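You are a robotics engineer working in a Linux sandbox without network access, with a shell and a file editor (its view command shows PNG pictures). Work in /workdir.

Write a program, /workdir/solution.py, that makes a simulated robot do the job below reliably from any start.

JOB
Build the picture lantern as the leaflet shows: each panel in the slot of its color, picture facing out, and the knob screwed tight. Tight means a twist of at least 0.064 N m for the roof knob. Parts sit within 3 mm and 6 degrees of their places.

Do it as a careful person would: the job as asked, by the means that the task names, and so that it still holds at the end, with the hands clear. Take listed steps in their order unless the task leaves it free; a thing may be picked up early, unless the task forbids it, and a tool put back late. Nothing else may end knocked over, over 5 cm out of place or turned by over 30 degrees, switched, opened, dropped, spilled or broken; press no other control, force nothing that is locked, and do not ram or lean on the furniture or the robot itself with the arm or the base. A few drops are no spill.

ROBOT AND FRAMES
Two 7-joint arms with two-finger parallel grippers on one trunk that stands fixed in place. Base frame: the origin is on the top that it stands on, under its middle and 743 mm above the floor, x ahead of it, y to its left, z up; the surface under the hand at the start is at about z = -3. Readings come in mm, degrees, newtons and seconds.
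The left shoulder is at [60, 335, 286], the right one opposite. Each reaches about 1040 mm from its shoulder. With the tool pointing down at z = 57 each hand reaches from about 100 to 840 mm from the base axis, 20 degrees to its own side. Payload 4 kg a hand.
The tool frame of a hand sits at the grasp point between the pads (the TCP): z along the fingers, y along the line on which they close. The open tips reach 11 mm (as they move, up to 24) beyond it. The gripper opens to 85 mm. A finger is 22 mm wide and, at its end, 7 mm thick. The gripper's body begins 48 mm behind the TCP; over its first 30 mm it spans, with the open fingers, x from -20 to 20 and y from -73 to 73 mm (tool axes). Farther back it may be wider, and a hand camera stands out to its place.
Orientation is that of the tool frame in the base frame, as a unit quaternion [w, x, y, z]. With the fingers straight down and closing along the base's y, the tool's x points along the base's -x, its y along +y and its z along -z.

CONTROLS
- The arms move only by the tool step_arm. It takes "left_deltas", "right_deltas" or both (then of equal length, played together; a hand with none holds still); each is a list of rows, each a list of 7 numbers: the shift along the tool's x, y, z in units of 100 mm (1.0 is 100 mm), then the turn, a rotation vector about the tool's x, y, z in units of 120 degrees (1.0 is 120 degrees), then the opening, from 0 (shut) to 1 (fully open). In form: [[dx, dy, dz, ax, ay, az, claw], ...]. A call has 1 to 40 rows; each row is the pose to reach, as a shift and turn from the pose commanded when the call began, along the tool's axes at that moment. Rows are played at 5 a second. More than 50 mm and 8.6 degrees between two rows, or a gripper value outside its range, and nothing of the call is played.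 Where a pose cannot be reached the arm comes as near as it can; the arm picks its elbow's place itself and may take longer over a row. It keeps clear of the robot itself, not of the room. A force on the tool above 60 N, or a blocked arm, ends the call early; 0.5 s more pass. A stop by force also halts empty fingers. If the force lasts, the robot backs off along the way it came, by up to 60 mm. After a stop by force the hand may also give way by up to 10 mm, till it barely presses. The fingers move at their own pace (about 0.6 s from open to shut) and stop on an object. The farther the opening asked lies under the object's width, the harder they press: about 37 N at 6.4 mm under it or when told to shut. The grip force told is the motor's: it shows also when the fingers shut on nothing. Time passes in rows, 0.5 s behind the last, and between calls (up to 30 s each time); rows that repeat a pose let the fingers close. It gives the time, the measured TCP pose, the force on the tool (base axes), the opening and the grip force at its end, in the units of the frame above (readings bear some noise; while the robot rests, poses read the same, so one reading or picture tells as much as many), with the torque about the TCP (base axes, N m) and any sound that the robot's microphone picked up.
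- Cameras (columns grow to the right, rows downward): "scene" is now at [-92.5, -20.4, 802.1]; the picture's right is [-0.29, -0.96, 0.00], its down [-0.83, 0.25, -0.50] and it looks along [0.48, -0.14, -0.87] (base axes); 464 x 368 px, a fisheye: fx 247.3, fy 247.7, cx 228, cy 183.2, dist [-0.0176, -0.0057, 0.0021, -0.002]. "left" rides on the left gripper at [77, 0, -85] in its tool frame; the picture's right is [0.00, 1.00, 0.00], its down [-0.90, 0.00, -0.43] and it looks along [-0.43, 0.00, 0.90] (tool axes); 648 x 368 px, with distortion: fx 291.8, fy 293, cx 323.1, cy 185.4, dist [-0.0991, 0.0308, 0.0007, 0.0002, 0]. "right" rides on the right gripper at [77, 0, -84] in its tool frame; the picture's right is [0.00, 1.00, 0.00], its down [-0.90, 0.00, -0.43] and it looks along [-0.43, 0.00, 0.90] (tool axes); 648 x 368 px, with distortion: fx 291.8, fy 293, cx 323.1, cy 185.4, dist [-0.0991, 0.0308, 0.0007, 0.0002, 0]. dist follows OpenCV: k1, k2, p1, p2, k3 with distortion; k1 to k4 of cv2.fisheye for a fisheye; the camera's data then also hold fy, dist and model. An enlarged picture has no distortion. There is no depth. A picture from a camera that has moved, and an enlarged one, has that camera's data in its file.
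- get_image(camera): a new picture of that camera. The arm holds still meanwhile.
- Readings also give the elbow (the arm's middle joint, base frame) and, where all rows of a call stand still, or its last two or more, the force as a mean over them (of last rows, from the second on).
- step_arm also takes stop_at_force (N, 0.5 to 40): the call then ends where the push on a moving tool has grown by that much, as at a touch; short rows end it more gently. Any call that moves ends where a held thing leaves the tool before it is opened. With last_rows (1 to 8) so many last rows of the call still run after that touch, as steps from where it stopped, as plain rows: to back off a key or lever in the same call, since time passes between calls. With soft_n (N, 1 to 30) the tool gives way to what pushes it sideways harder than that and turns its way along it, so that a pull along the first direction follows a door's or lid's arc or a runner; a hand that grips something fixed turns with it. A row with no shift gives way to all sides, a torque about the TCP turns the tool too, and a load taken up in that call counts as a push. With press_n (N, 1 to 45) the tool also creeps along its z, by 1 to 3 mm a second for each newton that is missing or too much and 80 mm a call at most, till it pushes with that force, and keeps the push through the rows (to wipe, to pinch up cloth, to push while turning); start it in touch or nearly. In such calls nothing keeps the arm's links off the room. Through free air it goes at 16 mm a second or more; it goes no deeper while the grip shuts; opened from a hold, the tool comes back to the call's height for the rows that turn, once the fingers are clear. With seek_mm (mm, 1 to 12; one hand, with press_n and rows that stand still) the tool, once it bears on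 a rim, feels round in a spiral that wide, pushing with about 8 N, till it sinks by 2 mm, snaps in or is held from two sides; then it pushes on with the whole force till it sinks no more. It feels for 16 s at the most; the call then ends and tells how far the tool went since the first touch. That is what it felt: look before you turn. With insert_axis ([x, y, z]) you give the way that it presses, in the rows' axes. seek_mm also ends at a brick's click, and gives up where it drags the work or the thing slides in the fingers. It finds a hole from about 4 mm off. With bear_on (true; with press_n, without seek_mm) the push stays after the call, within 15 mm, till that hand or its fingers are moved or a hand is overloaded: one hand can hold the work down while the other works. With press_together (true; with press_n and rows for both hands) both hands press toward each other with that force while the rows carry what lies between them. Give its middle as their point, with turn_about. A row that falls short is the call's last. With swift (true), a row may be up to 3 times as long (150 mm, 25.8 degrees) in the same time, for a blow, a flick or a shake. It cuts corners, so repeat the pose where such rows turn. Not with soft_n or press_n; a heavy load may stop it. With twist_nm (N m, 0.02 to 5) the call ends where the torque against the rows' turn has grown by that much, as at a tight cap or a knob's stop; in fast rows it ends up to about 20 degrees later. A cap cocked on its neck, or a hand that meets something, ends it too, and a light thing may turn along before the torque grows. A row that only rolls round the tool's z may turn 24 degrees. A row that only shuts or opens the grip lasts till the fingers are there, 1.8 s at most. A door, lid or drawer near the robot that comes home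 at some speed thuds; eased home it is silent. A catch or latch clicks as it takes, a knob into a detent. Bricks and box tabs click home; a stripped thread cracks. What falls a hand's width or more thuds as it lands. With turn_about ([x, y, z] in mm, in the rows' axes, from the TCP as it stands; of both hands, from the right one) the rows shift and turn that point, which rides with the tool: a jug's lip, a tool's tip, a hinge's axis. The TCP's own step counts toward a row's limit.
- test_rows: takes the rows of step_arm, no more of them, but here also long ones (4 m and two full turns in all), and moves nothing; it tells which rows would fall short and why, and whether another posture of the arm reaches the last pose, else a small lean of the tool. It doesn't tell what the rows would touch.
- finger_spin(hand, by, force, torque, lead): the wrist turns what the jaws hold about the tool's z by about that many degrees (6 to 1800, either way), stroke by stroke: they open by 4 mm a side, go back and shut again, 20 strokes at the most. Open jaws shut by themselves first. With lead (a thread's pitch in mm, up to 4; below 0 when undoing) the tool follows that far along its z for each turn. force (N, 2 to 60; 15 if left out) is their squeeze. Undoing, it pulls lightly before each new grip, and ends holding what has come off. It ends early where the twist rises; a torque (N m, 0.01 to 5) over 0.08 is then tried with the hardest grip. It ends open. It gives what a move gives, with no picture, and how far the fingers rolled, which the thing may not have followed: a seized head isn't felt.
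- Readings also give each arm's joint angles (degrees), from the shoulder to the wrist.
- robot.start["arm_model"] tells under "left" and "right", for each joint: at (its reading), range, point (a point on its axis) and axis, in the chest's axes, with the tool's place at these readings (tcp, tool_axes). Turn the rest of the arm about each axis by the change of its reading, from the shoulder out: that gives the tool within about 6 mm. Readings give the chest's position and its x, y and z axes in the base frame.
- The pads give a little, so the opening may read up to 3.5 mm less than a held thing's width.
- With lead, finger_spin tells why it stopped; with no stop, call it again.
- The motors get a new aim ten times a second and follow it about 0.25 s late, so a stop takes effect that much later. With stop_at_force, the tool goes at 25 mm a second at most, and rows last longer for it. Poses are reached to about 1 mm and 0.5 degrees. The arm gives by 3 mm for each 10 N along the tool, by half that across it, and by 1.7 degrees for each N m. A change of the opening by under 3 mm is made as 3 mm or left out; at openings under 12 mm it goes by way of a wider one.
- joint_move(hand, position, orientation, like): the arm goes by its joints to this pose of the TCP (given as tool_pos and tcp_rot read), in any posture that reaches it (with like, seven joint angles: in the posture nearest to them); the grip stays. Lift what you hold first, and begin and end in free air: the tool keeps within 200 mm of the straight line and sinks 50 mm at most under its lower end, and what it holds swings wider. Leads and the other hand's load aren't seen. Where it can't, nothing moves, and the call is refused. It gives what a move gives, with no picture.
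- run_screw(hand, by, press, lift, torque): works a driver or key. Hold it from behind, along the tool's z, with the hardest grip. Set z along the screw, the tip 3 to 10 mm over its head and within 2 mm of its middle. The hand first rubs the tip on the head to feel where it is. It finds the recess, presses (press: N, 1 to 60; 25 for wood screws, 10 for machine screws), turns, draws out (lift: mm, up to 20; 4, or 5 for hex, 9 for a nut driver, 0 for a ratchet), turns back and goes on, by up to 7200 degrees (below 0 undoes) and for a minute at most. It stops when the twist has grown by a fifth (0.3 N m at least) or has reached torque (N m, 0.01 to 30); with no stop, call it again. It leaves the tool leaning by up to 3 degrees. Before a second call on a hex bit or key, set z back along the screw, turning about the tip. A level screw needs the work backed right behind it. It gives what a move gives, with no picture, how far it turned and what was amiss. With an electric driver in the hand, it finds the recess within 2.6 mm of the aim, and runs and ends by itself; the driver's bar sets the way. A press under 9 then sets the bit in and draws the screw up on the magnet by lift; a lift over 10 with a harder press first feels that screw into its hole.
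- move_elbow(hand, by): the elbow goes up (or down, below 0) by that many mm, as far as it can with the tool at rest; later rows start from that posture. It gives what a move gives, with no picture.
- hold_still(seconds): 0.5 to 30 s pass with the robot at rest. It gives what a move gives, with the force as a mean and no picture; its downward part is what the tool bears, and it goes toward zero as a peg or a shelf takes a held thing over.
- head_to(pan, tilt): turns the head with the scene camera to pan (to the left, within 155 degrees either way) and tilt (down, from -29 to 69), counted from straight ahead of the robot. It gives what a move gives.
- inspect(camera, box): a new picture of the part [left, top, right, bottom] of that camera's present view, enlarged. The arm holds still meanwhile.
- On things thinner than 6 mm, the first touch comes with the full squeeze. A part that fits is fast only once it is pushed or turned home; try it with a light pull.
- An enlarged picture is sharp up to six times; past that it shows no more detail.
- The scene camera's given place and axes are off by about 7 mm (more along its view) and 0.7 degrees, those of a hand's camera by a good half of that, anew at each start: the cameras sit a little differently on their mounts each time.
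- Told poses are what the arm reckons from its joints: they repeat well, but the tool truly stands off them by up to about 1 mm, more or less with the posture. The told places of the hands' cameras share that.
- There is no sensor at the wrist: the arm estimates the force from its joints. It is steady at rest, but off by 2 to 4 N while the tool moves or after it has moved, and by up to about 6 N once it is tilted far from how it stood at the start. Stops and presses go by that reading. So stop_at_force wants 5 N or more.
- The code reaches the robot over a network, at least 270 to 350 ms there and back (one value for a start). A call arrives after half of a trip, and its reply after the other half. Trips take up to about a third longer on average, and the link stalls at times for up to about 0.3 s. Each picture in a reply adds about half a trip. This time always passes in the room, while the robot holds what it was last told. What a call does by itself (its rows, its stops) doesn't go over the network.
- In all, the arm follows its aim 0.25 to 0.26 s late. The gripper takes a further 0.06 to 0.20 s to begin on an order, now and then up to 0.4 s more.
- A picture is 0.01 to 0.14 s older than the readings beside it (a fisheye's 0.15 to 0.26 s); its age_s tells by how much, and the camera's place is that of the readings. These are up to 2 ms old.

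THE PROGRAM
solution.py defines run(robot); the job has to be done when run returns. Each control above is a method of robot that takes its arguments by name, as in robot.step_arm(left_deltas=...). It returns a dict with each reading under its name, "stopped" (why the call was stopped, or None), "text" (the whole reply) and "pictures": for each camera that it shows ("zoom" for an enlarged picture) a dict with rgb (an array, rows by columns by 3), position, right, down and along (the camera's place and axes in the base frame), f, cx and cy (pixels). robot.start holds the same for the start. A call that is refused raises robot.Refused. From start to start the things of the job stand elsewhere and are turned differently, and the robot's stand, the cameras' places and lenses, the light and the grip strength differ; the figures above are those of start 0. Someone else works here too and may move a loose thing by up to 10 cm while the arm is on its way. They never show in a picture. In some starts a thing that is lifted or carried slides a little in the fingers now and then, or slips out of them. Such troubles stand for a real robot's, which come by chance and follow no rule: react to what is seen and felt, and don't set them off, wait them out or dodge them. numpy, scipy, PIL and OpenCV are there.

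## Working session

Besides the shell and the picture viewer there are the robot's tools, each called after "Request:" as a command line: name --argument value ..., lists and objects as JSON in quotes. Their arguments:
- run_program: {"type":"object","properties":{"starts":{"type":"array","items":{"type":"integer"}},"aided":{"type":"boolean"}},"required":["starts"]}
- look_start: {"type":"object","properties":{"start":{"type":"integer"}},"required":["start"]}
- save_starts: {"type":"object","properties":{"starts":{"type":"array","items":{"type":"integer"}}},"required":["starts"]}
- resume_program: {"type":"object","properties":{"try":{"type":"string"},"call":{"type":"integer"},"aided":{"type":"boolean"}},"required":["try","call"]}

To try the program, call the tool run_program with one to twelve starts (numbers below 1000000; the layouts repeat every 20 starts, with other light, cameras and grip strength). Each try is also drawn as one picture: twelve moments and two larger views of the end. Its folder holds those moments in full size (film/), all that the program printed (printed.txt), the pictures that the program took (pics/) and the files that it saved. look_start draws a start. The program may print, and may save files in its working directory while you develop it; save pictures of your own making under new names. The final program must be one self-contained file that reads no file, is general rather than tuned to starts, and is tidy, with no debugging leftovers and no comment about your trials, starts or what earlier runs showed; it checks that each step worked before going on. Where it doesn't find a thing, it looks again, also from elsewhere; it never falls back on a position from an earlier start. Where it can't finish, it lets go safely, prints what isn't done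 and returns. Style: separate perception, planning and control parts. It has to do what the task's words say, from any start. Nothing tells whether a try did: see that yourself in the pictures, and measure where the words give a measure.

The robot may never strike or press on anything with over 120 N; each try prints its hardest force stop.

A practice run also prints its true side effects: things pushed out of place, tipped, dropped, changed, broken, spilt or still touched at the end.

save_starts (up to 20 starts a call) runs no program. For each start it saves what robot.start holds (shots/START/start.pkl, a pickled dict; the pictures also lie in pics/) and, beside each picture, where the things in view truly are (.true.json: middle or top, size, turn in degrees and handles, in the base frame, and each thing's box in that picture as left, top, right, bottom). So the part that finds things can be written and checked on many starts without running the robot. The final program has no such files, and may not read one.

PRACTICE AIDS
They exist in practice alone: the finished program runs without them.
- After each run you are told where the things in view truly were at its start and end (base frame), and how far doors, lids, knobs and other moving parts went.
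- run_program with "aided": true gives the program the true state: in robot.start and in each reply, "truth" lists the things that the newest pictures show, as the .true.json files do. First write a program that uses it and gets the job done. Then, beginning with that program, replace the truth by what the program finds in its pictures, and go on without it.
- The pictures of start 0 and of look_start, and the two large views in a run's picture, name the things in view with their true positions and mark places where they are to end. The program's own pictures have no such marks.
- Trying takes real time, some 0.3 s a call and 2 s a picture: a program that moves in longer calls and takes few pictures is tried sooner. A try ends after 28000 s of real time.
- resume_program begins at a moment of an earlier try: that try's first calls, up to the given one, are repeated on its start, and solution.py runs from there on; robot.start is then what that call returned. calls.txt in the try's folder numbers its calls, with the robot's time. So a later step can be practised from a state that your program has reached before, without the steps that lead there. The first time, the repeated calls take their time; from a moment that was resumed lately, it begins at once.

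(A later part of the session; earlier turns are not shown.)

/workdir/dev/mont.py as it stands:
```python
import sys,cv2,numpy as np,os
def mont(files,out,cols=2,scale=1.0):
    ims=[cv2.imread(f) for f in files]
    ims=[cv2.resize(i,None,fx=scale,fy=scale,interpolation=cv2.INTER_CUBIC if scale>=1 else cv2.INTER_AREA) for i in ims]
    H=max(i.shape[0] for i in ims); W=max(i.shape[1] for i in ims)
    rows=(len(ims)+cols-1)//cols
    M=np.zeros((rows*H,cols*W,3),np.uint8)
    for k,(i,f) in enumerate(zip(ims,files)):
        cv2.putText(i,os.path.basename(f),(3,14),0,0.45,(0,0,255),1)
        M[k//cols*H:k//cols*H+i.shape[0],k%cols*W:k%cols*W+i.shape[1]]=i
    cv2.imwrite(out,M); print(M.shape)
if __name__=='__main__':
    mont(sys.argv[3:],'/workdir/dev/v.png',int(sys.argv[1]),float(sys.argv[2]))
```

Request:
run_program --starts '[9]' --aided true

```text
start 9: the program ran to its end; ended at 91 s after 47 calls; force stops 0; side effects: none; picture: runs/006_start9/film.png
truly, at the start (base frame, mm): tulip panel middle [327.0, 44.0, 48.0], turned -95.0 degrees; sun panel middle [353.0, 357.0, 48.0], turned -95.0 degrees; leaf panel middle [345.0, 253.0, 48.0], turned -95.0 degrees; snowflake panel middle [318.0, -61.0, 48.0], turned -95.0 degrees; battery tea light middle [182.0, 276.0, 26.0], turned -132.0 degrees; lantern roof middle [14.0, 128.0, 26.0], turned -16.0 degrees; roof knob middle [186.0, -164.0, 11.0], turned 27.0 degrees; lantern leaflet middle [540.0, 193.0, 132.0], turned -86.0 degrees; yellow t-shirt middle [433.0, 579.0, 33.0], its own corners (two of the hem, then the upper outer ends) [[434.0, 513.0, 1.0], [433.0, 561.0, 1.0], [535.0, 604.0, 1.0], [356.0, 531.0, 1.0]], the middle of its top edge [452.0, 656.0, 1.0], 19%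 lying open; lantern board middle [268.0, 154.0, 10.0], turned -95.0 degrees; lantern base middle [218.0, 158.0, 17.0], turned -95.0 degrees; folded yellow t-shirt middle [377.0, -298.0, 39.0], turned -94.0 degrees; folded yellow t-shirt middle [387.0, -307.0, 18.0], turned -96.0 degrees; shirts board middle [376.0, -302.0, 4.0], turned -95.0 degrees
truly, at the end (base frame, mm): tulip panel middle [327.0, 44.0, 48.0], turned -95.0 degrees; sun panel middle [353.0, 357.0, 48.0], turned -95.0 degrees; leaf panel middle [345.0, 253.0, 48.0], turned -95.0 degrees; snowflake panel middle [318.0, -61.0, 48.0], turned -95.0 degrees; battery tea light middle [182.0, 276.0, 26.0], turned -132.0 degrees; lantern roof middle [14.0, 128.0, 26.0], turned -16.0 degrees; roof knob middle [186.0, -164.0, 11.0], turned 27.0 degrees; lantern base middle [218.0, 158.0, 17.0], turned -95.0 degrees; lantern board middle [268.0, 154.0, 10.0], turned -95.0 degrees; lantern leaflet middle [540.0, 193.0, 132.0], turned -86.0 degrees; folded yellow t-shirt middle [377.0, -298.0, 39.0], turned -94.0 degrees; folded yellow t-shirt middle [387.0, -307.0, 18.0], turned -96.0 degrees; shirts board middle [376.0, -302.0, 4.0], turned -95.0 degrees; yellow t-shirt middle [433.0, 579.0, 33.0], its own corners (two of the hem, then the upper outer ends) [[434.0, 513.0, 1.0], [433.0, 561.0, 1.0], [535.0, 604.0, 1.0], [356.0, 531.0, 1.0]], the middle of its top edge [452.0, 656.0, 1.0], 19% lying open
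.2, 0.4, 0.9] w 85.1 gf 0.2 J [-4.1, 15.6, -31.8, 112.8, 9.9, 54.5, 57.7] None t 53.1
left go [380. 200. 200.] -> [380.2 199.6 200. ] rot err [-0.11 -0.11  0.11] F [-0.5, 2.6, 1.3] w 42.9 gf 0.1 J [10.0, 13.6, -14.2, 113.2, 3.8, 53.7, -26.0] None t 56.7
left go [380. 200. 200.] -> [379.9 200.  200.1] rot err [ 0.08  0.08 -0.16] F [-0.7, 0.3, 0.4] w 42.9 gf 0.1 J [-3.1, 15.2, -30.5, 113.1, 9.4, 54.0, 57.8] None t 59.9
left go [380. 200. 200.] -> [380.3 199.9 200.1] rot err [-0.11 -0.11 -0.  ] F [-0.8, 2.4, 0.8] w 25.5 gf 0.0 J [10.8, 13.5, -13.2, 113.3, 3.6, 53.7, -25.7] None t 63.6
left go [380. 200. 200.] -> [380.3 200.3 200.2] rot err [0.24 0.08 0.4 ] F [0.0, 0.1, 0.3] w 25.5 gf 0.0 J [-4.2, 15.4, -31.9, 113.0, 9.9, 54.0, 57.8] None t 66.8
left go [380. 200. 200.] -> [379.9 199.9 199.9] rot err [-0.23 -0.11 -0.  ] F [-1.9, 1.9, -0.8] w 3.5 gf 0.3 J [10.0, 13.5, -14.2, 113.3, 3.8, 53.7, -26.1] None t 70.5
left go [380. 200. 200.] -> [379.7 199.8 200. ] rot err [0.08 0.24 0.16] F [0.2, 1.3, 1.9] w 3.5 gf 0.0 J [-3.1, 15.2, -30.6, 113.1, 9.4, 53.9, 58.1] None t 73.7
left go [380. 200. 200.] -> [380.1 200.2 200.1] rot err [-0.23 -0.11 -0.11] F [-1.3, 3.4, -0.9] w 3.5 gf 0.1 J [10.7, 13.4, -13.2, 113.3, 3.5, 53.7, -25.8] None t 77.4
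left go [380. 200. 200.] -> [380.4 199.8 199.7] rot err [ 0.08 -0.08 -0.16] F [-0.5, -0.6, -0.7] w 3.5 gf 0.0 J [23.6, 12.8, 2.2, 113.7, -0.7, 53.5, -111.2] None t 80.7
left go [220. 290.  60.] -> [258.5 268.1  94.1] rot err [ -0.12  -0.23 -21.56] F [-1.0, 1.1, 0.6] w 3.5 gf 0.0 J [-10.3, 15.8, -32.2, 144.9, 21.0, 23.1, -61.9] None t 84.3
left go [220. 290.  60.] -> [258.5 268.1  94. ] rot err [ -0.12  -0.23 -21.56] F [-0.9, 1.0, 0.7] w 85.1 gf 0.1 J [-10.2, 15.8, -32.1, 144.8, 20.9, 23.1, -61.8] None t 86.1
left go [220. 290.  60.] -> [258.5 268.1  94. ] rot err [ -0.12  -0.35 -21.56] F [-1.0, 1.0, 0.8] w 51.3 gf 0.2 J [-10.2, 15.8, -32.1, 144.8, 20.9, 23.1, -61.8] None t 87.8
left go [220. 290.  60.] -> [258.5 268.1  94. ] rot err [ -0.12  -0.23 -21.56] F [-0.9, 1.1, 0.8] w 30.4 gf 0.0 J [-10.2, 15.8, -32.1, 144.8, 20.9, 23.1, -61.8] None t 89.5
left hand would fall short: row 3 (row 3: the arm would meet the robot's body; short by 8.0 mm and 5.0 degrees; another posture of the arm reaches the last pose) {'stopped': None, 'left hand would fall short': "row 3 (row 3: the arm would meet the robot's body; short by 8.0 mm and 5.0 degrees; another posture of the arm reaches the last pose)", 'pictures': {}}
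every row is in reach None
```

```bash
cd /workdir/runs/006_start9/; head -16 printed.txt | cut -c1-200; cd pics; python3 /workdir/dev/mont.py 3 1 $(ls *.png | tail -n +4 | head -7); cp /workdir/dev/v.png /workdir/dev/v2.png;  python3 /workdir/dev/mont.py 3 1 $(ls *zoom.png)
```

```text
right jm [ 350 -380  300] -> [350.0, -380.7, 300.3] like [-10.  -1.   0. 109.   0.  72.  10.] 0.0 J [3.7, -1.0, 13.7, 108.9, 0.2, 72.1, 10.0] None 7.1
left jm [300 400 300] -> [299.9, 399.8, 299.7] like [-17.  -7.   0. 114.   0.  73.  17.] 0.0 J [-14.1, -6.7, 2.2, 114.2, 0.2, 72.7, 16.3] None 16.4
right go [330.   0. 330.] -> [331.1  -0.8 329.9] rot err [-0.08 -0.13  0.14] F [0.4, 1.5, -1.6] w 85.1 gf 0.1 J [34.2, 33.0, -6.5, 64.7, -15.9, 105.5, -41.5] None t 21.8
right go [330.   0. 330.] -> [3.294e+02 3.000e-01 3.292e+02] rot err [ 0.26  0.08 -0.  ] F [2.0, 1.5, -2.4] w 85.1 gf 0.1 J [15.1, 54.7, -47.3, 53.1, -8.9, 116.9, -60.7] None t 25.0
right go [ 250. -200.  330.] -> [ 249.2 -200.2  329.5] rot err [ 0.11 -0.08 -0.14] F [-0.3, 2.9, -0.1] w 85.1 gf 0.0 J [-38.0, 20.0, -44.7, 106.3, -22.0, 94.5, -44.0] None t 27.7
right go [ 250. -200.  200.] -> [ 249.3 -200.   199.5] rot err [-0.12 -0.29 -0.06] F [-0.5, -0.4, -2.6] w 85.1 gf 0.0 J [-29.1, 14.5, -44.7, 123.9, -12.1, 60.8, -48.6] None t 29.7
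right go [ 350. -380.  300.] -> [ 349.3 -380.9  300.3] rot err [-0.11 -0.11  0.23] F [-1.3, -0.1, -1.4] w 85.1 gf 0.0 J [-46.5, 0.3, -36.2, 107.7, 0.3, 72.1, 10.1] None t 32.4
left go [230. 230. 330.] -> [229.9 229.9 330.4] rot err [-0.17  0.12  0.09] F [1.1, 1.5, -1.4] w 85.1 gf 0.1 J [-11.2, 10.8, 0.5, 111.9, -25.5, 101.0, -28.0] None t 35.0
left go [230. 230. 200.] -> [230.1 229.9 199.6] rot err [ 0.32 -0.12  0.15] F [0.4, 1.1, 0.6] w 85.1 gf 0.1 J [-2.2, 6.1, -4.1, 129.4, -19.5, 63.8, -35.0] None t 37.1
left go [380. 200. 200.] -> [380.4 199.7 199.6] rot err [-0.   -0.23 -0.11] F [-1.2, 0.7, 0.2] w 85.1 gf 0.0 J [11.4, 13.6, -12.6, 113.2, 3.6, 53.8, -25.9] None t 39.9
right go [ 380. -150.  210.] -> [ 380.7 -150.9  209.7] rot err [-0.24  0.24 -0.08] F [-0.2, 1.9, -1.9] w 85.1 gf 0.0 J [13.8, 15.9, -19.1, 108.3, 6.3, 57.0, -125.5] None t 43.9
right go [380. -60. 210.] -> [380.1 -60.5 209.8] rot err [ 0.36  0.13 -0.03] F [0.7, 0.6, 1.2] w 85.1 gf 0.1 J [-43.4, 51.8, -63.1, 128.8, -54.9, 23.5, -43.0] None t 46.3
left go [380. 200. 200.] -> [380.1 200.  199.7] rot err [-0.   -0.23 -0.23] F [-1.2, 0.8, 0.3] w 85.1 gf 0.2 J [11.4, 13.5, -12.6, 113.3, 3.5, 53.8, -26.0] None t 47.4
left go [380. 200. 200.] -> [380.2 200.  199.7] rot err [-0.   -0.23 -0.23] F [-1.2, 0.8, 0.3] w 85.1 gf 0.0 J [11.4, 13.5, -12.6, 113.3, 3.5, 53.8, -26.0] None t 48.4
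left go [380. 200. 200.] -> [380.2 200.  199.7] rot err [-0.   -0.23 -0.23] F [-1.3, 0.8, 0.3] w 85.1 gf 0.1 J [11.4, 13.5, -12.6, 113.3, 3.5, 53.8, -26.0] None t 49.8
left go [380. 200. 200.] -> [379.9 200.8 199.9] rot err [-0.16  0.    0.32] F [-1.2, 0.4, 0.9] w 85.1 gf 0.2 J [-4.1, 15.6, -31.8, 112.8, 9.9, 54.5, 57.7] None t 53.1
(1104, 1944, 3)
(1116, 1944, 3)
```

View /workdir/dev/v2.png

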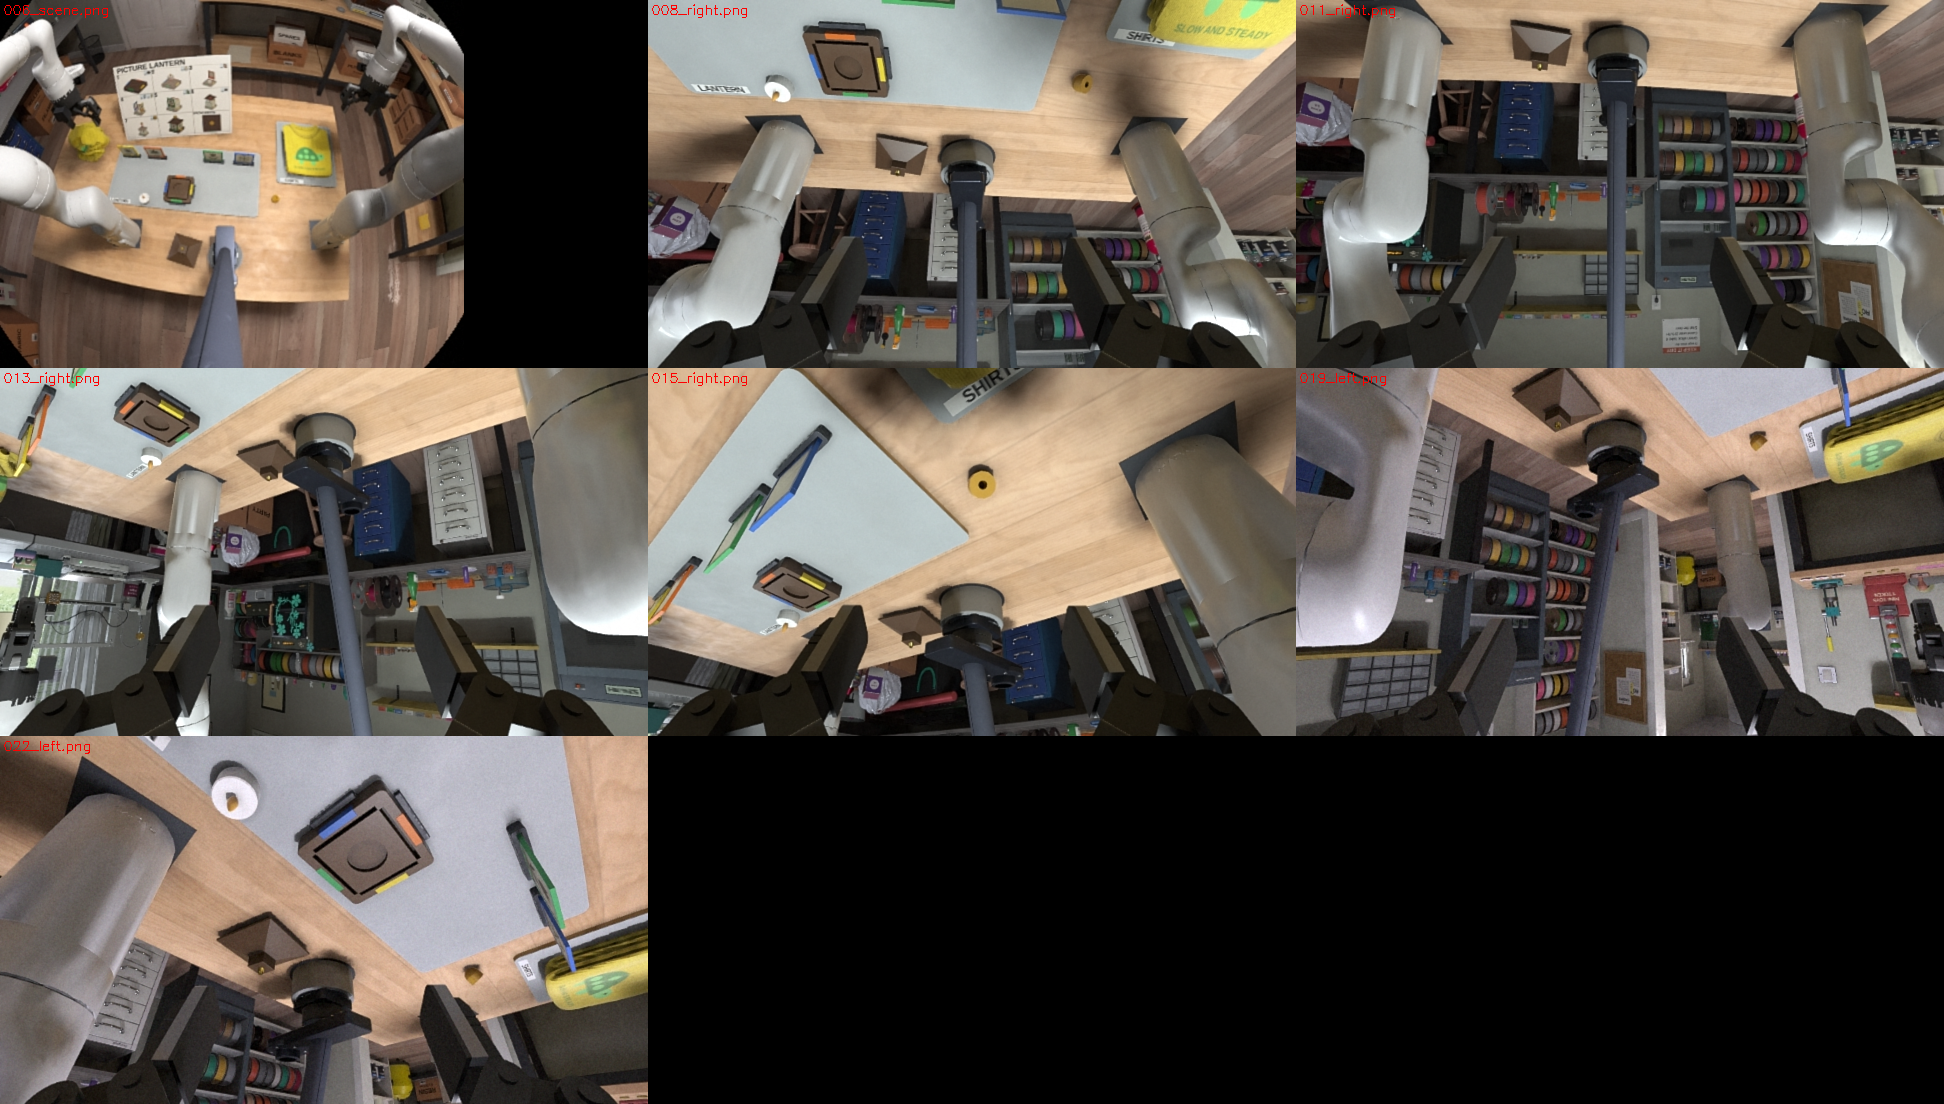

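View /workdir/dev/v.png

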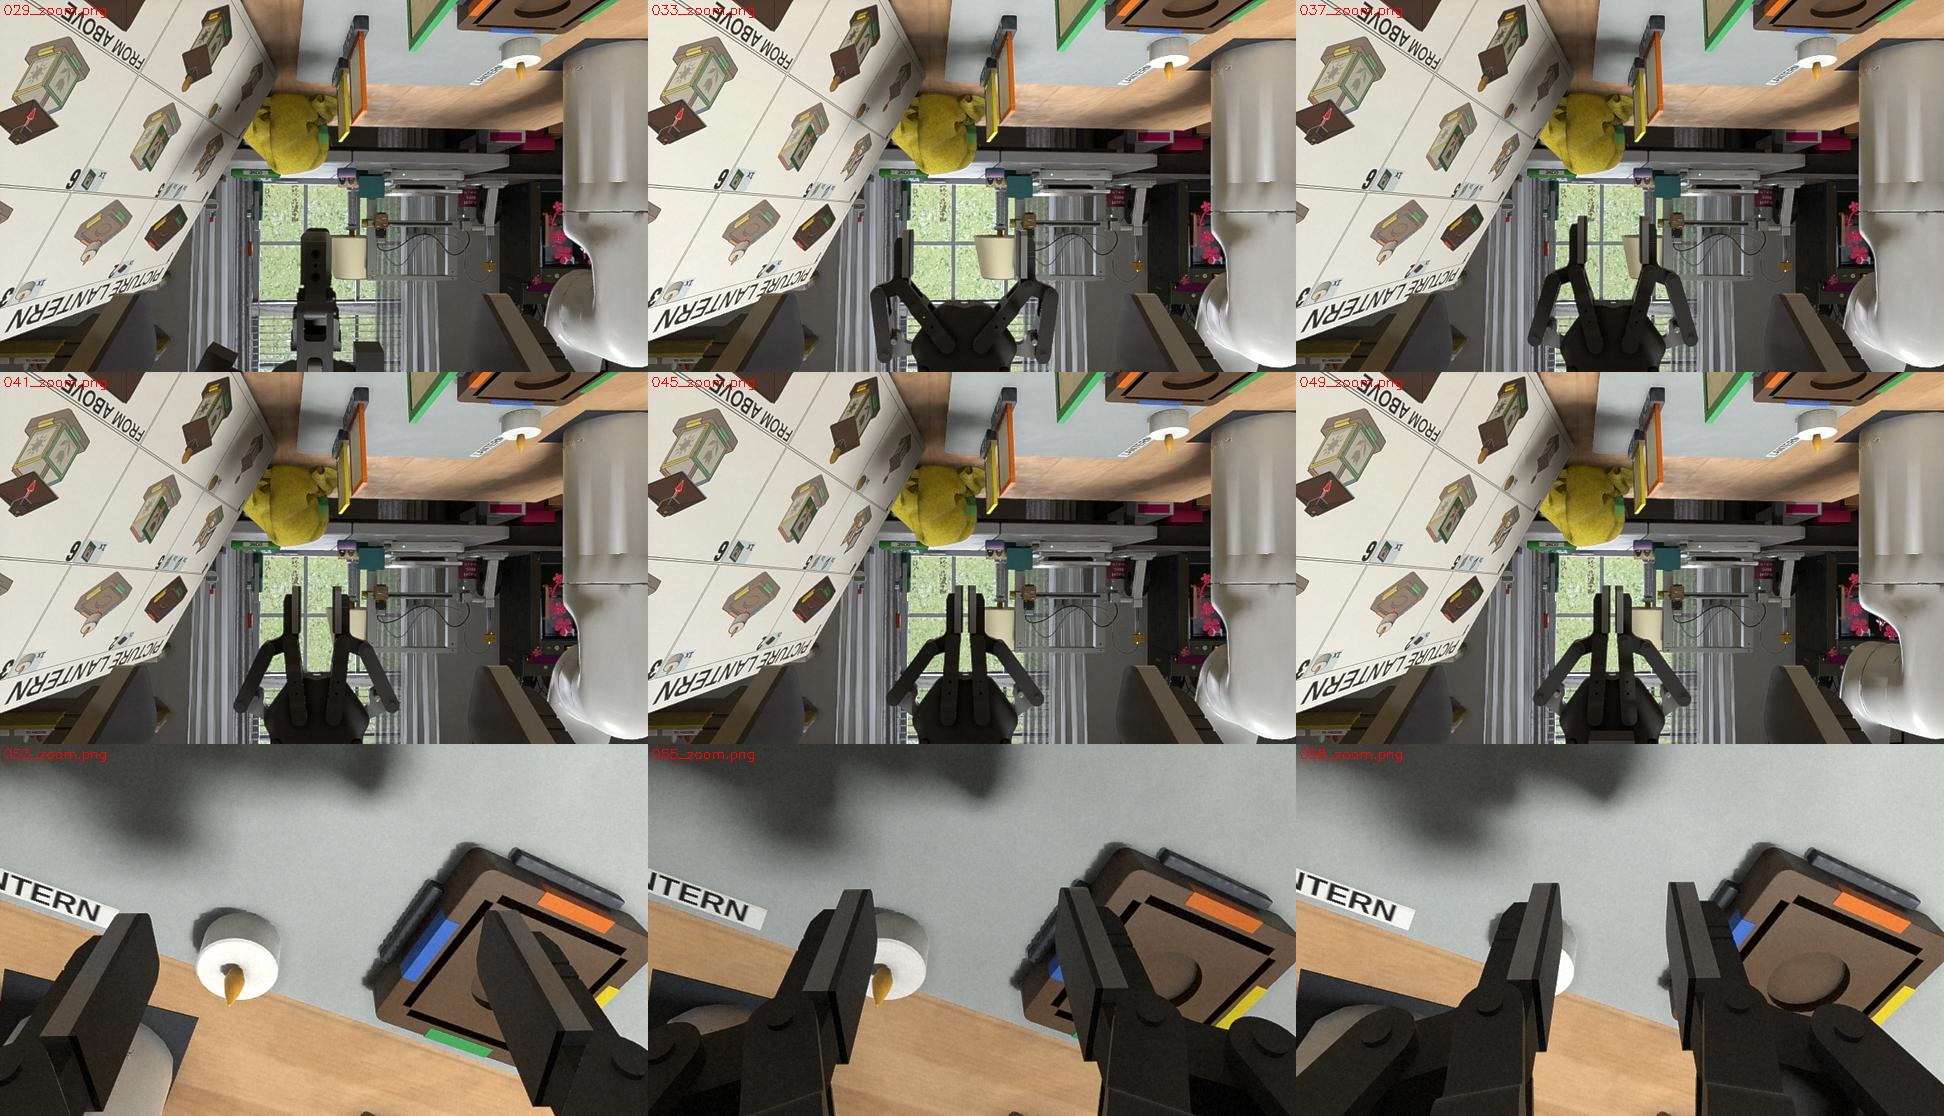

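```bash
cd /workdir; mkdir -p src; cat > src/10_geometry.py <<'EOF'
"""Builds the picture lantern: tea light, four panels, roof and knob, in the leaflet's order.

Lengths are in mm and angles in degrees. A pose is a 4 x 4 matrix in the robot's base frame.
The file has six parts: geometry, models, perception, planning, control and the job itself.
"""
import itertools
from dataclasses import dataclass
from functools import lru_cache

import cv2
import numpy as np
from scipy.optimize import least_squares
from scipy.spatial import ConvexHull
from scipy.spatial.transform import Rotation

# ======================================================================================
# Geometry
# ======================================================================================

UP = np.array([0.0, 0.0, 1.0])
norm = np.linalg.norm
inv = np.linalg.inv


def shift(x=0.0, y=0.0, z=0.0):
    pose = np.eye(4)
    pose[:3, 3] = x, y, z
    return pose


def turn(x=0.0, y=0.0, z=0.0):
    """The turn by a rotation vector."""
    pose = np.eye(4)
    pose[:3, :3] = cv2.Rodrigues(np.radians([x, y, z]))[0]
    return pose


def turn_vector(pose):
    return Rotation.from_matrix(pose[:3, :3]).as_rotvec(degrees=True)


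def apply(pose, points):
    return np.asarray(points, float) @ pose[:3, :3].T + pose[:3, 3]


def placed(pose, position):
    """The same orientation at another position."""
    return shift(*(position - pose[:3, 3])) @ pose


def nudge(step):
    """The pose of a small step: three shifts, then three turns."""
    return shift(*step[:3]) @ turn(*step[3:])


def step_between(a, b):
    """The step from pose a to pose b in the axes of a."""
    relative = inv(a) @ b
    return np.r_[relative[:3, 3], turn_vector(relative)]


def gap(a, b):
    """Distance and angle between two poses."""
    step = step_between(a, b)
    return norm(step[:3]), norm(step[3:])


def unit(vector):
    return vector / (norm(vector, axis=-1, keepdims=True) + 1e-12)


def angle(a, b):
    return np.degrees(np.arctan2(norm(np.cross(a, b)), np.dot(a, b)))


def swing(a, b):
    """The shortest turn that takes direction a to direction b."""
    return turn(*unit(np.cross(a, b)) * angle(a, b))


def heading(vector):
    return np.degrees(np.arctan2(vector[1], vector[0]))


def wrap(degrees):
    return (degrees + 180) % 360 - 180


class Solid:
    """A convex body: its face planes, and its edges with the normals of the faces beside them."""

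    def __init__(self, corners):
        self.corners = np.asarray(corners, float)
        hull = ConvexHull(self.corners)
        self.planes = np.unique(hull.equations.round(5) + 0.0, axis=0)
        self.edges = []
        for face, neighbours in enumerate(hull.neighbors):
            for opposite, other in enumerate(neighbours):
                normals = hull.equations[[face, other], :3]
                if face < other and normals[0] @ normals[1] < 0.99999:
                    ends = self.corners[np.delete(hull.simplices[face], opposite)]
                    self.edges.append((*ends, *normals))

    def distance(self, points):
        """Signed distance of points; it errs on the low side beside edges."""
        return (points @ self.planes[:, :3].T + self.planes[:, 3]).max(axis=1)

    def hides(self, points, eye, margin):
        """Whether the body, grown by the margin, cuts the lines from the points to the eye."""
        start = points @ self.planes[:, :3].T + self.planes[:, 3] - margin
        end = self.planes[:, :3] @ eye + self.planes[:, 3] - margin
        crossing = start / (start - end + 1e-12)
        enters = np.where(start > 0, crossing, 0).max(axis=1)
        leaves = np.where(end > 0, crossing, 1).min(axis=1)
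        return (enters < leaves) & ~((start > 0) & (end > 0)).any(axis=1)


def box(xs, ys, zs, pose=np.eye(4)):
    return Solid(apply(pose, list(itertools.product(xs, ys, zs))))


def ring(radius, z, sides):
    angles = 2 * np.pi * (np.arange(sides) + 0.5) / sides
    return np.c_[radius * np.cos(angles), radius * np.sin(angles), np.full(sides, z)]


def lathe(profile, sides):
    """A body of regular polygons, from (corner radius, height) pairs."""
    return Solid(np.vstack([ring(radius, z, sides) for radius, z in profile]))


def square(profile):
    """A body of squares, from (half width, height) pairs."""
    return lathe([(half * np.sqrt(2), z) for half, z in profile], 4)


def rounded_plate(half_x, half_y, radius, zs):
    corner = np.vstack([ring(radius / np.cos(np.pi / 32), z, 32) @ turn(z=180 / 32)[:3, :3] for z in zs])
    middles = itertools.product((radius - half_x, half_x - radius), (radius - half_y, half_y - radius), [0])
    return Solid(np.vstack([corner + middle for middle in middles]).round(6))


def outline(corners, normal):
    """Edges drawn round a patch or an opening in a face."""
    return [(a, b, normal, normal) for a, b in zip(corners, np.roll(corners, -1, axis=0))]


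def rectangle(xs, ys, pose):
    corners = [(xs[i], ys[j], 0) for i, j in ((0, 0), (1, 0), (1, 1), (0, 1))]
    return outline(apply(pose, corners), pose[:3, 2])


class Shape:
    """Convex bodies and drawn outlines, with points spread along all their edges."""

    def __init__(self, solids, outlines=(), spacing=1.5):
        self.solids = solids
        corners = np.vstack([solid.corners for solid in solids])
        self.corners = corners[ConvexHull(corners).vertices]
        self.middle = (corners.min(axis=0) + corners.max(axis=0)) / 2
        self.radius = norm(corners - self.middle, axis=1).max()
        a, b, first, second = np.array([e for s in solids for e in s.edges] + list(outlines)).swapaxes(0, 1)
        counts = np.maximum(1, np.round(norm(b - a, axis=1) / spacing)).astype(int)
        edge = np.repeat(np.arange(len(a)), counts)
        along = np.concatenate([(np.arange(n) + 0.5) / n for n in counts])
        self.points = a[edge] + (b - a)[edge] * along[:, None]
        self.tangents = unit(b - a)[edge]
        self.normals = np.stack([first[edge], second[edge]])
        bend = (first * second).sum(axis=1)[edge]
        self.crisp = (bend < np.cos(np.radians(35))) | (bend > 0.999995)

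    def distance(self, points):
        return np.min([solid.distance(points) for solid in self.solids], axis=0)

    def hides(self, points, eye, margin):
        return np.any([solid.hides(points, eye, margin) for solid in self.solids], axis=0)

    def visible(self, eye):
        """Indices of the points on the creases, outlines and silhouettes that the eye sees."""
        facing = (self.normals * (eye - self.points)).sum(axis=2) > 0
        shown = np.flatnonzero((facing[0] != facing[1]) | (facing[0] & self.crisp))
        return shown[~self.hides(self.points[shown], eye, -0.05)]
EOF
cat > dev/tri.py <<'EOF'
import json,cv2,numpy as np
def cam(f):
    return json.load(open(f.replace('.png','.json')))
def ray(c,u,v):
    K=np.array([[c['f'],0,c['cx']],[0,c.get('fy',c['f']),c['cy']],[0,0,1.]])
    p=np.array([[[u,v]]],float)
    if c.get('model')=='fisheye': x=cv2.fisheye.undistortPoints(p,K,np.array(c['dist']))[0,0]
    else: x=cv2.undistortPoints(p,K,np.array(c.get('dist',[0,0,0,0]),float))[0,0]
    d=np.array(c['right'])*x[0]+np.array(c['down'])*x[1]+np.array(c['along'])
    return np.array(c['position']),d/np.linalg.norm(d)
def tri(*obs):
    A=np.zeros((3,3));b=np.zeros(3)
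    for f,u,v in obs:
        o,d=ray(cam(f),u,v); M=np.eye(3)-np.outer(d,d); A+=M; b+=M@o
    return np.linalg.solve(A,b).round(1)
def plane(f,u,v,ax,val):
    o,d=ray(cam(f),u,v); return (o+d*(val-o[ax])/d[ax]).round(1)
EOF
cd runs/006_start9/pics; PYTHONPATH=/workdir/dev python3 -c "
from tri import *
f='019_left.png'
for n,(u,v) in dict(br_front=(1658,478),br_back=(1568,497),knobtop=(1585,512),pole0=(1611,492),pole1=(1585,720),foot=(1615,440)).items(): print(n,plane(f,u-1296,v-368,1,0))
f='013_right.png'
for n,(u,v) in dict(br_front=(285,468),br_back=(366,495),knobtop=(350,508),pole0=(326,490),pole1=(360,730)).items(): print(n,plane(f,u,v-368,1,0))
f='011_right.png'
for n,(u,v) in dict(footl=(1586,45),footr=(1649,45),brl=(1599,70),brr=(1637,70),polel=(1608,250),poler=(1626,250)).items(): print(n,plane(f,u-1296,v,0,0))
for n,(u,v) in dict(al=(1360,60),ar=(1438,60),bl=(1324,200),br=(1402,220)).items(): print(n,plane(f,u-1296,v,0,60))
f='008_right.png'
for n,(u,v) in dict(pl=(745,116),pr=(805,116),pb=(823,152),tableedge=(900,197)).items(): print(n,plane(f,u-648,v,2,0))
"
```

```text
Traceback (most recent call last):
  File "<string>", line 2, in <module>
    from tri import *
  File "/workdir/dev/tri.py", line 1, in <module>
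    import json,cv2,numpy as np
ModuleNotFoundError: No module named 'cv2'
```

```bash
cd /workdir/runs/006_start9/pics; echo $PYTHONPATH; python3 -c "
import sys; sys.path.append('/workdir/dev')
from tri import *
f='019_left.png'
for n,(u,v) in dict(br_front=(1658,478),br_back=(1568,497),knobtop=(1585,512),pole0=(1611,492),pole1=(1585,720),foot=(1615,440)).items(): print(n,plane(f,u-1296,v-368,1,0))
f='013_right.png'
for n,(u,v) in dict(br_front=(285,468),br_back=(366,495),knobtop=(350,508),pole0=(326,490),pole1=(360,730)).items(): print(n,plane(f,u,v-368,1,0))
f='011_right.png'
for n,(u,v) in dict(footl=(1586,45),footr=(1649,45),brl=(1599,70),brr=(1637,70),polel=(1608,250),poler=(1626,250)).items(): print(n,plane(f,u-1296,v,0,0))
for n,(u,v) in dict(al=(1360,60),ar=(1438,60),bl=(1324,200),br=(1402,220)).items(): print(n,plane(f,u-1296,v,0,60))
f='008_right.png'
for n,(u,v) in dict(pl=(745,116),pr=(805,116),pb=(823,152),tableedge=(900,197)).items(): print(n,plane(f,u-648,v,2,0))
"
```

```text
br_front [ 82.1   0.  113.1]
br_back [-145.    0.   66.]
knobtop [-87.4   0.  116.1]
pole0 [-17.7   0.  100.4]
pole1 [-75.4   0.  464.9]
foot [-8.   0.   1.5]
br_front [ 95.4   0.  108.7]
br_back [-119.8    0.    70. ]
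knobtop [-62.7   0.  116.7]
pole0 [  5.    0.  107.7]
pole1 [-79.8   0.  481.1]
footl [ 0.  60.2 -5.8]
footr [  0.  -48.5  -5.8]
brl [ 0.  36.7 42.7]
brr [  0.  -27.3  42.6]
polel [  0.   18.6 336.5]
poler [  0.   -8.3 336.4]
al [ 60.  409.4  50.9]
ar [ 60.  279.3  56.1]
bl [ 60.  425.7 270.9]
br [ 60.  301.7 297.8]
pl [120.5 386.    0. ]
pr [116.8 279.1   0. ]
pb [ 24.7 285.9   0. ]
tableedge [-137.7  167.1    0. ]
```

```bash
cd /workdir; cat > src/30_fit.py <<'EOF'


# ======================================================================================
# Perception: fitting the models to pictures
# ======================================================================================

OPPONENT = np.array([[0.33, 0.34, 0.33], [0.9, -0.9, 0.0], [0.45, 0.45, -0.9]], np.float32)
EDGE_CONTRAST = 2.5


class View:
    """An enlarged, undistorted picture and the pose of its camera."""

    def __init__(self, picture, correction=np.eye(4)):
        self.rgb = np.asarray(picture["rgb"], np.float32)
        self.focal = picture["f"]
        self.centre = np.array([picture["cx"], picture["cy"]], float)
        self.told = camera_pose(picture)
        self.pose = self.told @ correction
        self.tones = cv2.GaussianBlur(self.rgb, (0, 0), 0.7) @ OPPONENT.T

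    @property
    def eye(self):
        return self.pose[:3, 3]

    def project(self, points):
        local = (points - self.eye) @ self.pose[:3, :3]
        return self.centre + self.focal * local[..., :2] / np.maximum(local[..., 2:], 1.0)

    def ray(self, pixel):
        return unit(self.pose[:3, :3] @ np.r_[(pixel - self.centre) / self.focal, 1])

    def scale(self, point):
        """Pixels per mm at a point."""
        return self.focal / max((point - self.eye) @ self.pose[:3, 2], 1.0)

    def contains(self, pixels, border=3):
        return ((pixels > border) & (pixels < np.array(self.rgb.shape[1::-1]) - 1 - border)).all(axis=-1)


def camera_pose(picture):
    pose = shift(*picture["position"])
    pose[:3, :3] = Rotation.from_matrix(np.c_[picture["right"], picture["down"], picture["along"]]).as_matrix()
    return pose


def sample(image, pixels):
    flat = pixels.reshape(len(pixels), -1, 2).astype(np.float32)
    values = cv2.remap(image, flat, None, cv2.INTER_LINEAR, borderMode=cv2.BORDER_REPLICATE)
    return values.reshape(pixels.shape[:-1] + image.shape[2:])


def unhidden(points, eye, others, margin=1.0):
    """Whether the eye sees each point past the other (shape, pose) bodies."""
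    seen = np.ones(len(points), bool)
    for shape, pose in others:
        towards, middle = unit(points - eye), apply(pose, shape.middle) - eye
        near = seen & (norm(np.cross(towards, middle), axis=1) < shape.radius + 2 * margin)
        if near.any():
            back = inv(pose)
            local = apply(back, points[near] - 2.5 * margin * towards[near])
            seen[near] = ~shape.hides(local, apply(back, eye), margin)
    return seen


def seen_edges(shape, pose, view, others, most=400):
    """The shape's edge points in view: model points, their pixels and their normals in the picture."""
    index = shape.visible(apply(inv(pose), view.eye))
    index = index[view.contains(view.project(apply(pose, shape.points[index])))]
    index = index[:: len(index) // most + 1]
    index = index[unhidden(apply(pose, shape.points[index]), view.eye, others)]
    points = shape.points[index]
    pixels = view.project(apply(pose, points))
    along = unit(view.project(apply(pose, points + 0.1 * shape.tangents[index])) - pixels)
    return points, pixels, along[:, ::-1] * [1, -1]


class EdgeMatches:
    """For each edge point of a model, the strongest picture edges that cross its normal."""

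    def __init__(self, view, points, pixels, normals, reach):
        self.view, self.points, self.pixels, self.normals = view, points, pixels, normals
        across = np.arange(-int(reach) - 3, int(reach) + 4)
        line = pixels[:, None] + across[None, :, None] * normals[:, None]
        tangents = (normals[:, ::-1] * [-1, 1])[:, None]
        profile = np.mean([sample(view.tones, line + k * tangents) for k in (-3, -1.5, 0, 1.5, 3)], axis=0)
        slope = norm(profile[:, 2:] - profile[:, :-2], axis=2) / 2
        before, peak, after = slope[:, :-2], slope[:, 1:-1], slope[:, 2:]
        offsets = across[2:-2] + (after - before) / np.maximum(4 * peak - 2 * before - 2 * after, 1e-6)
        peak = np.where((peak > before) & (peak >= after), peak, 0)
        best = np.argsort(-peak, axis=1)[:, :4]
        self.offsets = np.take_along_axis(offsets, best, axis=1).clip(-99, 99)
        contrast = np.take_along_axis(peak, best, axis=1)
        self.clarity = contrast**2 / (contrast**2 + EDGE_CONTRAST**2)
        self.weights = self.clarity * (0.4 + np.sqrt(np.minimum(contrast, 25) / 25))

    def travel(self, pose):
        """How far the points lie along their normals at this pose."""
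        return ((self.view.project(apply(pose, self.points)) - self.pixels) * self.normals).sum(axis=1)

    def equations(self, pose, blur):
        """Normal equations for the step that draws the points to the picture edges near them."""
        now = self.travel(pose)
        misses = self.offsets - now[:, None]
        pull = self.weights * np.exp(-0.5 * (misses / blur) ** 2)
        pull /= pull.sum(axis=1, keepdims=True) + 0.25
        slopes = np.stack([(self.travel(pose @ nudge(step)) - now) / 0.01 for step in 0.01 * np.eye(6)], axis=1)
        trust = 0.1 / blur**2
        return trust * slopes.T @ (slopes * pull.sum(axis=1)[:, None]), trust * slopes.T @ (pull * misses).sum(axis=1)

    def support(self, pose, blur):
        misses = self.offsets - self.travel(pose)[:, None]
        return (self.clarity * np.exp(-0.5 * (misses / blur) ** 4)).max(axis=1)


@dataclass
class Fit:
    pose: np.ndarray
    support: float  # the share of the model's edges that the pictures show


def fit_edges(shape, start, views, others=(), reach=3.0, doubt=(5, 5, 5, 10, 10, 10), slack=0.0):
    """Draws the model from the start pose onto the pictures' edges that lie within reach.

    doubt: how far the start may be off along and about its axes; slack: how far the views may disagree.
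    """
    pose, stiffness = start, np.diag(1 / np.square(doubt))
    scales = [view.scale(apply(start, shape.middle)) for view in views]
    for spread in (*np.geomspace(reach / 2, 0.2, 4), 0.0):
        stage = []
        for view, scale in zip(views, scales):
            edges = seen_edges(shape, pose, view, others)
            blur = max(0.7, max(spread, slack) * scale)
            if len(edges[0]) >= 8:
                stage.append((EdgeMatches(view, *edges, 2.5 * blur + 1), blur, max(1.3, (0.22 + slack) * scale)))
        if not stage:
            return Fit(start, 0.0)
        for _ in range(4):
            systems = [matches.equations(pose, blur) for matches, blur, _ in stage]
            matrix = stiffness + sum(system[0] for system in systems)
            vector = stiffness @ step_between(pose, start) + sum(system[1] for system in systems)
            pose = pose @ nudge(np.linalg.solve(matrix, vector))
    return Fit(pose, float(np.concatenate([matches.support(pose, width) for matches, _, width in stage]).mean()))
EOF
cat > dev/dv.py <<'EOF'
import glob,json,os,pickle,sys,time
for _f in sorted(glob.glob('/workdir/src/*.py')): exec(compile(open(_f).read(),_f,'exec'))
np.set_printoptions(precision=2,suppress=True,linewidth=200)
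def loadview(f,corr=np.eye(4)):
    p=json.load(open(f.replace('.png','.json'))); p['rgb']=cv2.imread(f)[:,:,::-1]; return View(p,corr)
def draw(view,items,others=(),z=2,gain=1.0):
    im=cv2.resize(np.clip(view.rgb[:,:,::-1]*gain,0,255).astype(np.uint8),None,fx=z,fy=z,interpolation=cv2.INTER_CUBIC)
    cols=[(255,0,255),(255,255,0),(0,255,0),(0,0,255),(255,0,0),(0,255,255),(255,255,255)]
    for k,(shape,pose) in enumerate(items):
        _,px,_=seen_edges(shape,pose,view,others,most=2000)
        for p in (px+0.5)*z-0.5: cv2.circle(im,(int(round(p[0]*16)),int(round(p[1]*16))),8,cols[k%7],-1,cv2.LINE_AA,4)
    return im
def grid(ims,cols,out='/workdir/dev/v.png'):
    H=max(i.shape[0] for i in ims); W=max(i.shape[1] for i in ims); rows=(len(ims)+cols-1)//cols
    M=np.zeros((rows*H,cols*W,3),np.uint8)
    for k,i in enumerate(ims): M[k//cols*H:k//cols*H+i.shape[0],k%cols*W:k%cols*W+i.shape[1]]=i
    cv2.imwrite(out,M)
def label(im,t):
    cv2.putText(im,t,(3,13),0,0.42,(0,0,0),3); cv2.putText(im,t,(3,13),0,0.42,(255,255,255),1); return im
def ps(p): return f"{p[:3,3].round(2)} yaw {heading(p[:3,0]):.2f} tilt {angle(p[:3,2],UP):.2f}"
EOF
cat > dev/dims.py <<'EOF'
from dv import *
def base(half=47,sl=33.3,s0=33.8,s1=38.2,rr=18.3,ml=18,m0=40.5,m1=47.2,cr=7,mh=0.2):
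    sol=[rounded_plate(half,half,cr,(0,18))]; out=outline(ring(rr,18,64),UP)
    for k in range(4):
        T=turn(z=90*k); out+=rectangle((s0,s1),(-sl,sl),T@shift(z=18)); sol.append(box((m0,m1),(-ml,ml),(11,18+mh),T))
    return Shape(sol,out)
def panel(w=33,h=80,t=2,fw=5,ft=5,fb=17):
    return Shape([box((-w,w),(-t,t),(0,h))],rectangle((fw-w,w-fw),(fb,h-ft),shift(y=-t)@turn(x=90))+rectangle((fw-w,w-fw),(fb,h-ft),turn(z=180)@shift(y=-t)@turn(x=90)))
def roof(e=46,z0=8,z1=11,pz=29,ph=14,b=13,bz=45,pl=33.6,pc=3,pcz=4,sr=3.8,sz=53):
    return Shape([square([(pl-pc,0),(pl,pcz),(pl,z0)]),square([(e,z0),(e,z1),(ph,pz)]),square([(b,pz),(b,bz)]),lathe([(sr,bz),(sr,sz-1.5),(sr-1.5,sz)],16)])
def light(r=18,h=19,c=1,fr=4.6,fz=25,f0=2.6,f2=3.0,fz2=31):
    return Shape([lathe([(r-c,0),(r,c),(r,h-c),(r-c,h)],48),lathe([(f0,h),(fr,fz),(f2,fz2),(0.6,37)],16)])
def knob(r=13,h=13,r1=11.2,z1=18.5,r2=6.5,z2=22.6,hr=4.3):
    return Shape([lathe([(r,0),(r,h),(r1,z1),(r2,z2),(0.3,24)],12)],outline(ring(hr,0,16),-UP),spacing=0.8)
def tune(make,pars,obs,free,name):
    poses=[fit_edges(make(**pars),p,[v],reach=r).pose for v,p,r in obs]
    def score(pp,upd=False):
        sh=make(**pp); s=0
        for i,(v,_,_) in enumerate(obs):
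            f=fit_edges(sh,poses[i],[v],reach=0.8)
            if upd: poses[i]=f.pose; print('   ',ps(f.pose),round(f.support,2))
            m=EdgeMatches(v,*seen_edges(sh,f.pose,v,(),3000),8); sc=v.scale(f.pose[:3,3])
            for b in (0.6,0.5*sc): s+=(m.clarity*np.exp(-0.5*(m.offsets/b)**2)).max(1).mean()
        return s
    best=score(pars,True)
    for st in (1,0.5,0.25,0.1):
        for k in free:
            for d in (st,-st):
                while True:
                    q=dict(pars); q[k]=round(q[k]+d,2); s=score(q) if q[k]>0 else 0
                    if s>best: best,pars=s,q
                    else: break
    print(name,pars); score(pars,True)
    return [draw(v,[(make(**pars),p)],z=1.5) for (v,_,_),p in zip(obs,poses)]
import inspect
def dflt(f): return {k:v.default for k,v in inspect.signature(f).parameters.items()}
if __name__=='__main__':
    r3='/workdir/runs/003_start0/pics/'; r5='/workdir/runs/005_start2/pics/'; r2='/workdir/runs/002_start0/pics/'
    def at(v,px,d,R,local): 
        P=v.eye+v.ray(np.array(px,float))*d; return placed(R,P-R[:3,:3]@np.array(local,float))
    ims=[]
    a=loadview(r3+'019_zoom.png'); b=loadview(r3+'021_zoom.png')
    ims+=tune(base,dflt(base),[(a,at(a,(305.5,179),202,turn(z=-1),(0,0,18)),2),(b,at(b,(300,178),212,turn(z=-1),(0,0,18)),2)],'sl s0 s1 rr ml m0 m1 cr mh'.split(),'base')
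    a=loadview(r3+'026_zoom.png')
    ims+=tune(panel,dflt(panel),[(a,at(a,(298,292),250,turn(y=3)@turn(z=-91),(0,0,80)),2)],'t fw ft fb'.split(),'panel')
    a=loadview(r5+'153_zoom.png'); b=loadview(r5+'142_zoom.png'); c=loadview(r2+'014_zoom.png')
    ims+=tune(roof,dflt(roof),[(a,at(a,(318,282),238,turn(x=70),(0,0,53)),3),(b,at(b,(326,206),176,turn(z=18),(0,0,53)),3),(c,at(c,(295,275),205,turn(y=-11)@turn(z=-164),(0,0,53)),3)],'z0 z1 pz ph b bz pl pc pcz sr'.split(),'roof')
    grid(ims,2); ims=[]
    a=loadview(r5+'017_zoom.png'); b=loadview(r5+'019_zoom.png')
    ims+=tune(light,dflt(light),[(a,at(a,(319,321),250,turn(x=-70),(0,0,37)),2),(b,at(b,(320,108),240,turn(x=-70),(0,0,0)),2)],'h c fr fz f0 f2 fz2'.split(),'light')
    a=loadview(r5+'186_zoom.png'); b=loadview(r5+'189_zoom.png')
    ims+=tune(knob,dflt(knob),[(a,at(a,(318,330),243,turn(x=70),(0,0,24)),2),(b,at(b,(317,139),240,turn(x=70),(0,0,0)),2)],'h r1 z1 r2 z2 hr'.split(),'knob')
    grid(ims,2,'/workdir/dev/v2.png')
EOF
cd dev; time python3 dims.py
```

```text
    [285.06 -52.03   3.02] yaw -0.72 tilt 0.31 0.94
    [287.61 -51.98   0.48] yaw -0.89 tilt 0.40 0.94
base {'half': 47, 'sl': 33.15, 's0': 33.9, 's1': 38.2, 'rr': 18.65, 'ml': 18, 'm0': 40.6, 'm1': 47.45, 'cr': 6.4, 'mh': 0.3}
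    [285.06 -52.06   2.55] yaw -0.74 tilt 0.40 0.97
    [287.9  -51.99   0.14] yaw -0.89 tilt 0.42 0.96
    [ 403.55 -159.52   -1.05] yaw -91.09 tilt 0.78 0.79
panel {'w': 33, 'h': 80, 't': 2.15, 'fw': 4.9, 'ft': 4.5, 'fb': 18}
    [ 404.   -159.52   -1.44] yaw -91.03 tilt 0.76 0.84
    [396.74  78.95 227.33] yaw 1.28 tilt 71.36 0.66
    [248.48 -89.24   0.09] yaw 17.64 tilt 0.54 0.66
    [ 208.51 -227.84    1.1 ] yaw -163.90 tilt 11.37 0.61
roof {'e': 46, 'z0': 8, 'z1': 11, 'pz': 29, 'ph': 15, 'b': 12.85, 'bz': 46, 'pl': 33.5, 'pc': 4, 'pcz': 6.05, 'sr': 3.9, 'sz': 53}
    [396.6   79.7  226.32] yaw 1.22 tilt 72.65 0.75
    [248.41 -89.27  -0.11] yaw 17.64 tilt 0.73 0.67
    [ 208.47 -227.84    1.18] yaw -163.88 tilt 11.50 0.62
    [401.84 -52.8  230.78] yaw 0.04 tilt 70.14 0.83
    [402.04 -46.93 230.12] yaw -0.25 tilt 70.34 0.79
light {'r': 18, 'h': 19, 'c': 1, 'fr': 4.6, 'fz': 24.1, 'f0': 2.6, 'f2': 2.9, 'fz2': 31.25}
    [401.84 -52.78 230.78] yaw 0.59 tilt 70.05 0.83
    [402.04 -46.94 230.13] yaw 0.04 tilt 70.35 0.79
    [398.28  41.09 238.35] yaw -0.70 tilt 70.47 0.81
    [398.9   36.39 234.97] yaw 1.01 tilt 70.99 0.91
knob {'r': 13, 'h': 13.05, 'r1': 10.95, 'z1': 18.25, 'r2': 6.0, 'z2': 22.35, 'hr': 4.3}
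    [398.5   41.8  240.27] yaw -0.51 tilt 70.67 0.82
    [398.93  38.62 236.61] yaw 1.22 tilt 70.21 0.9
real	0m16.172s
user	0m15.995s
sys	0m0.144s
```

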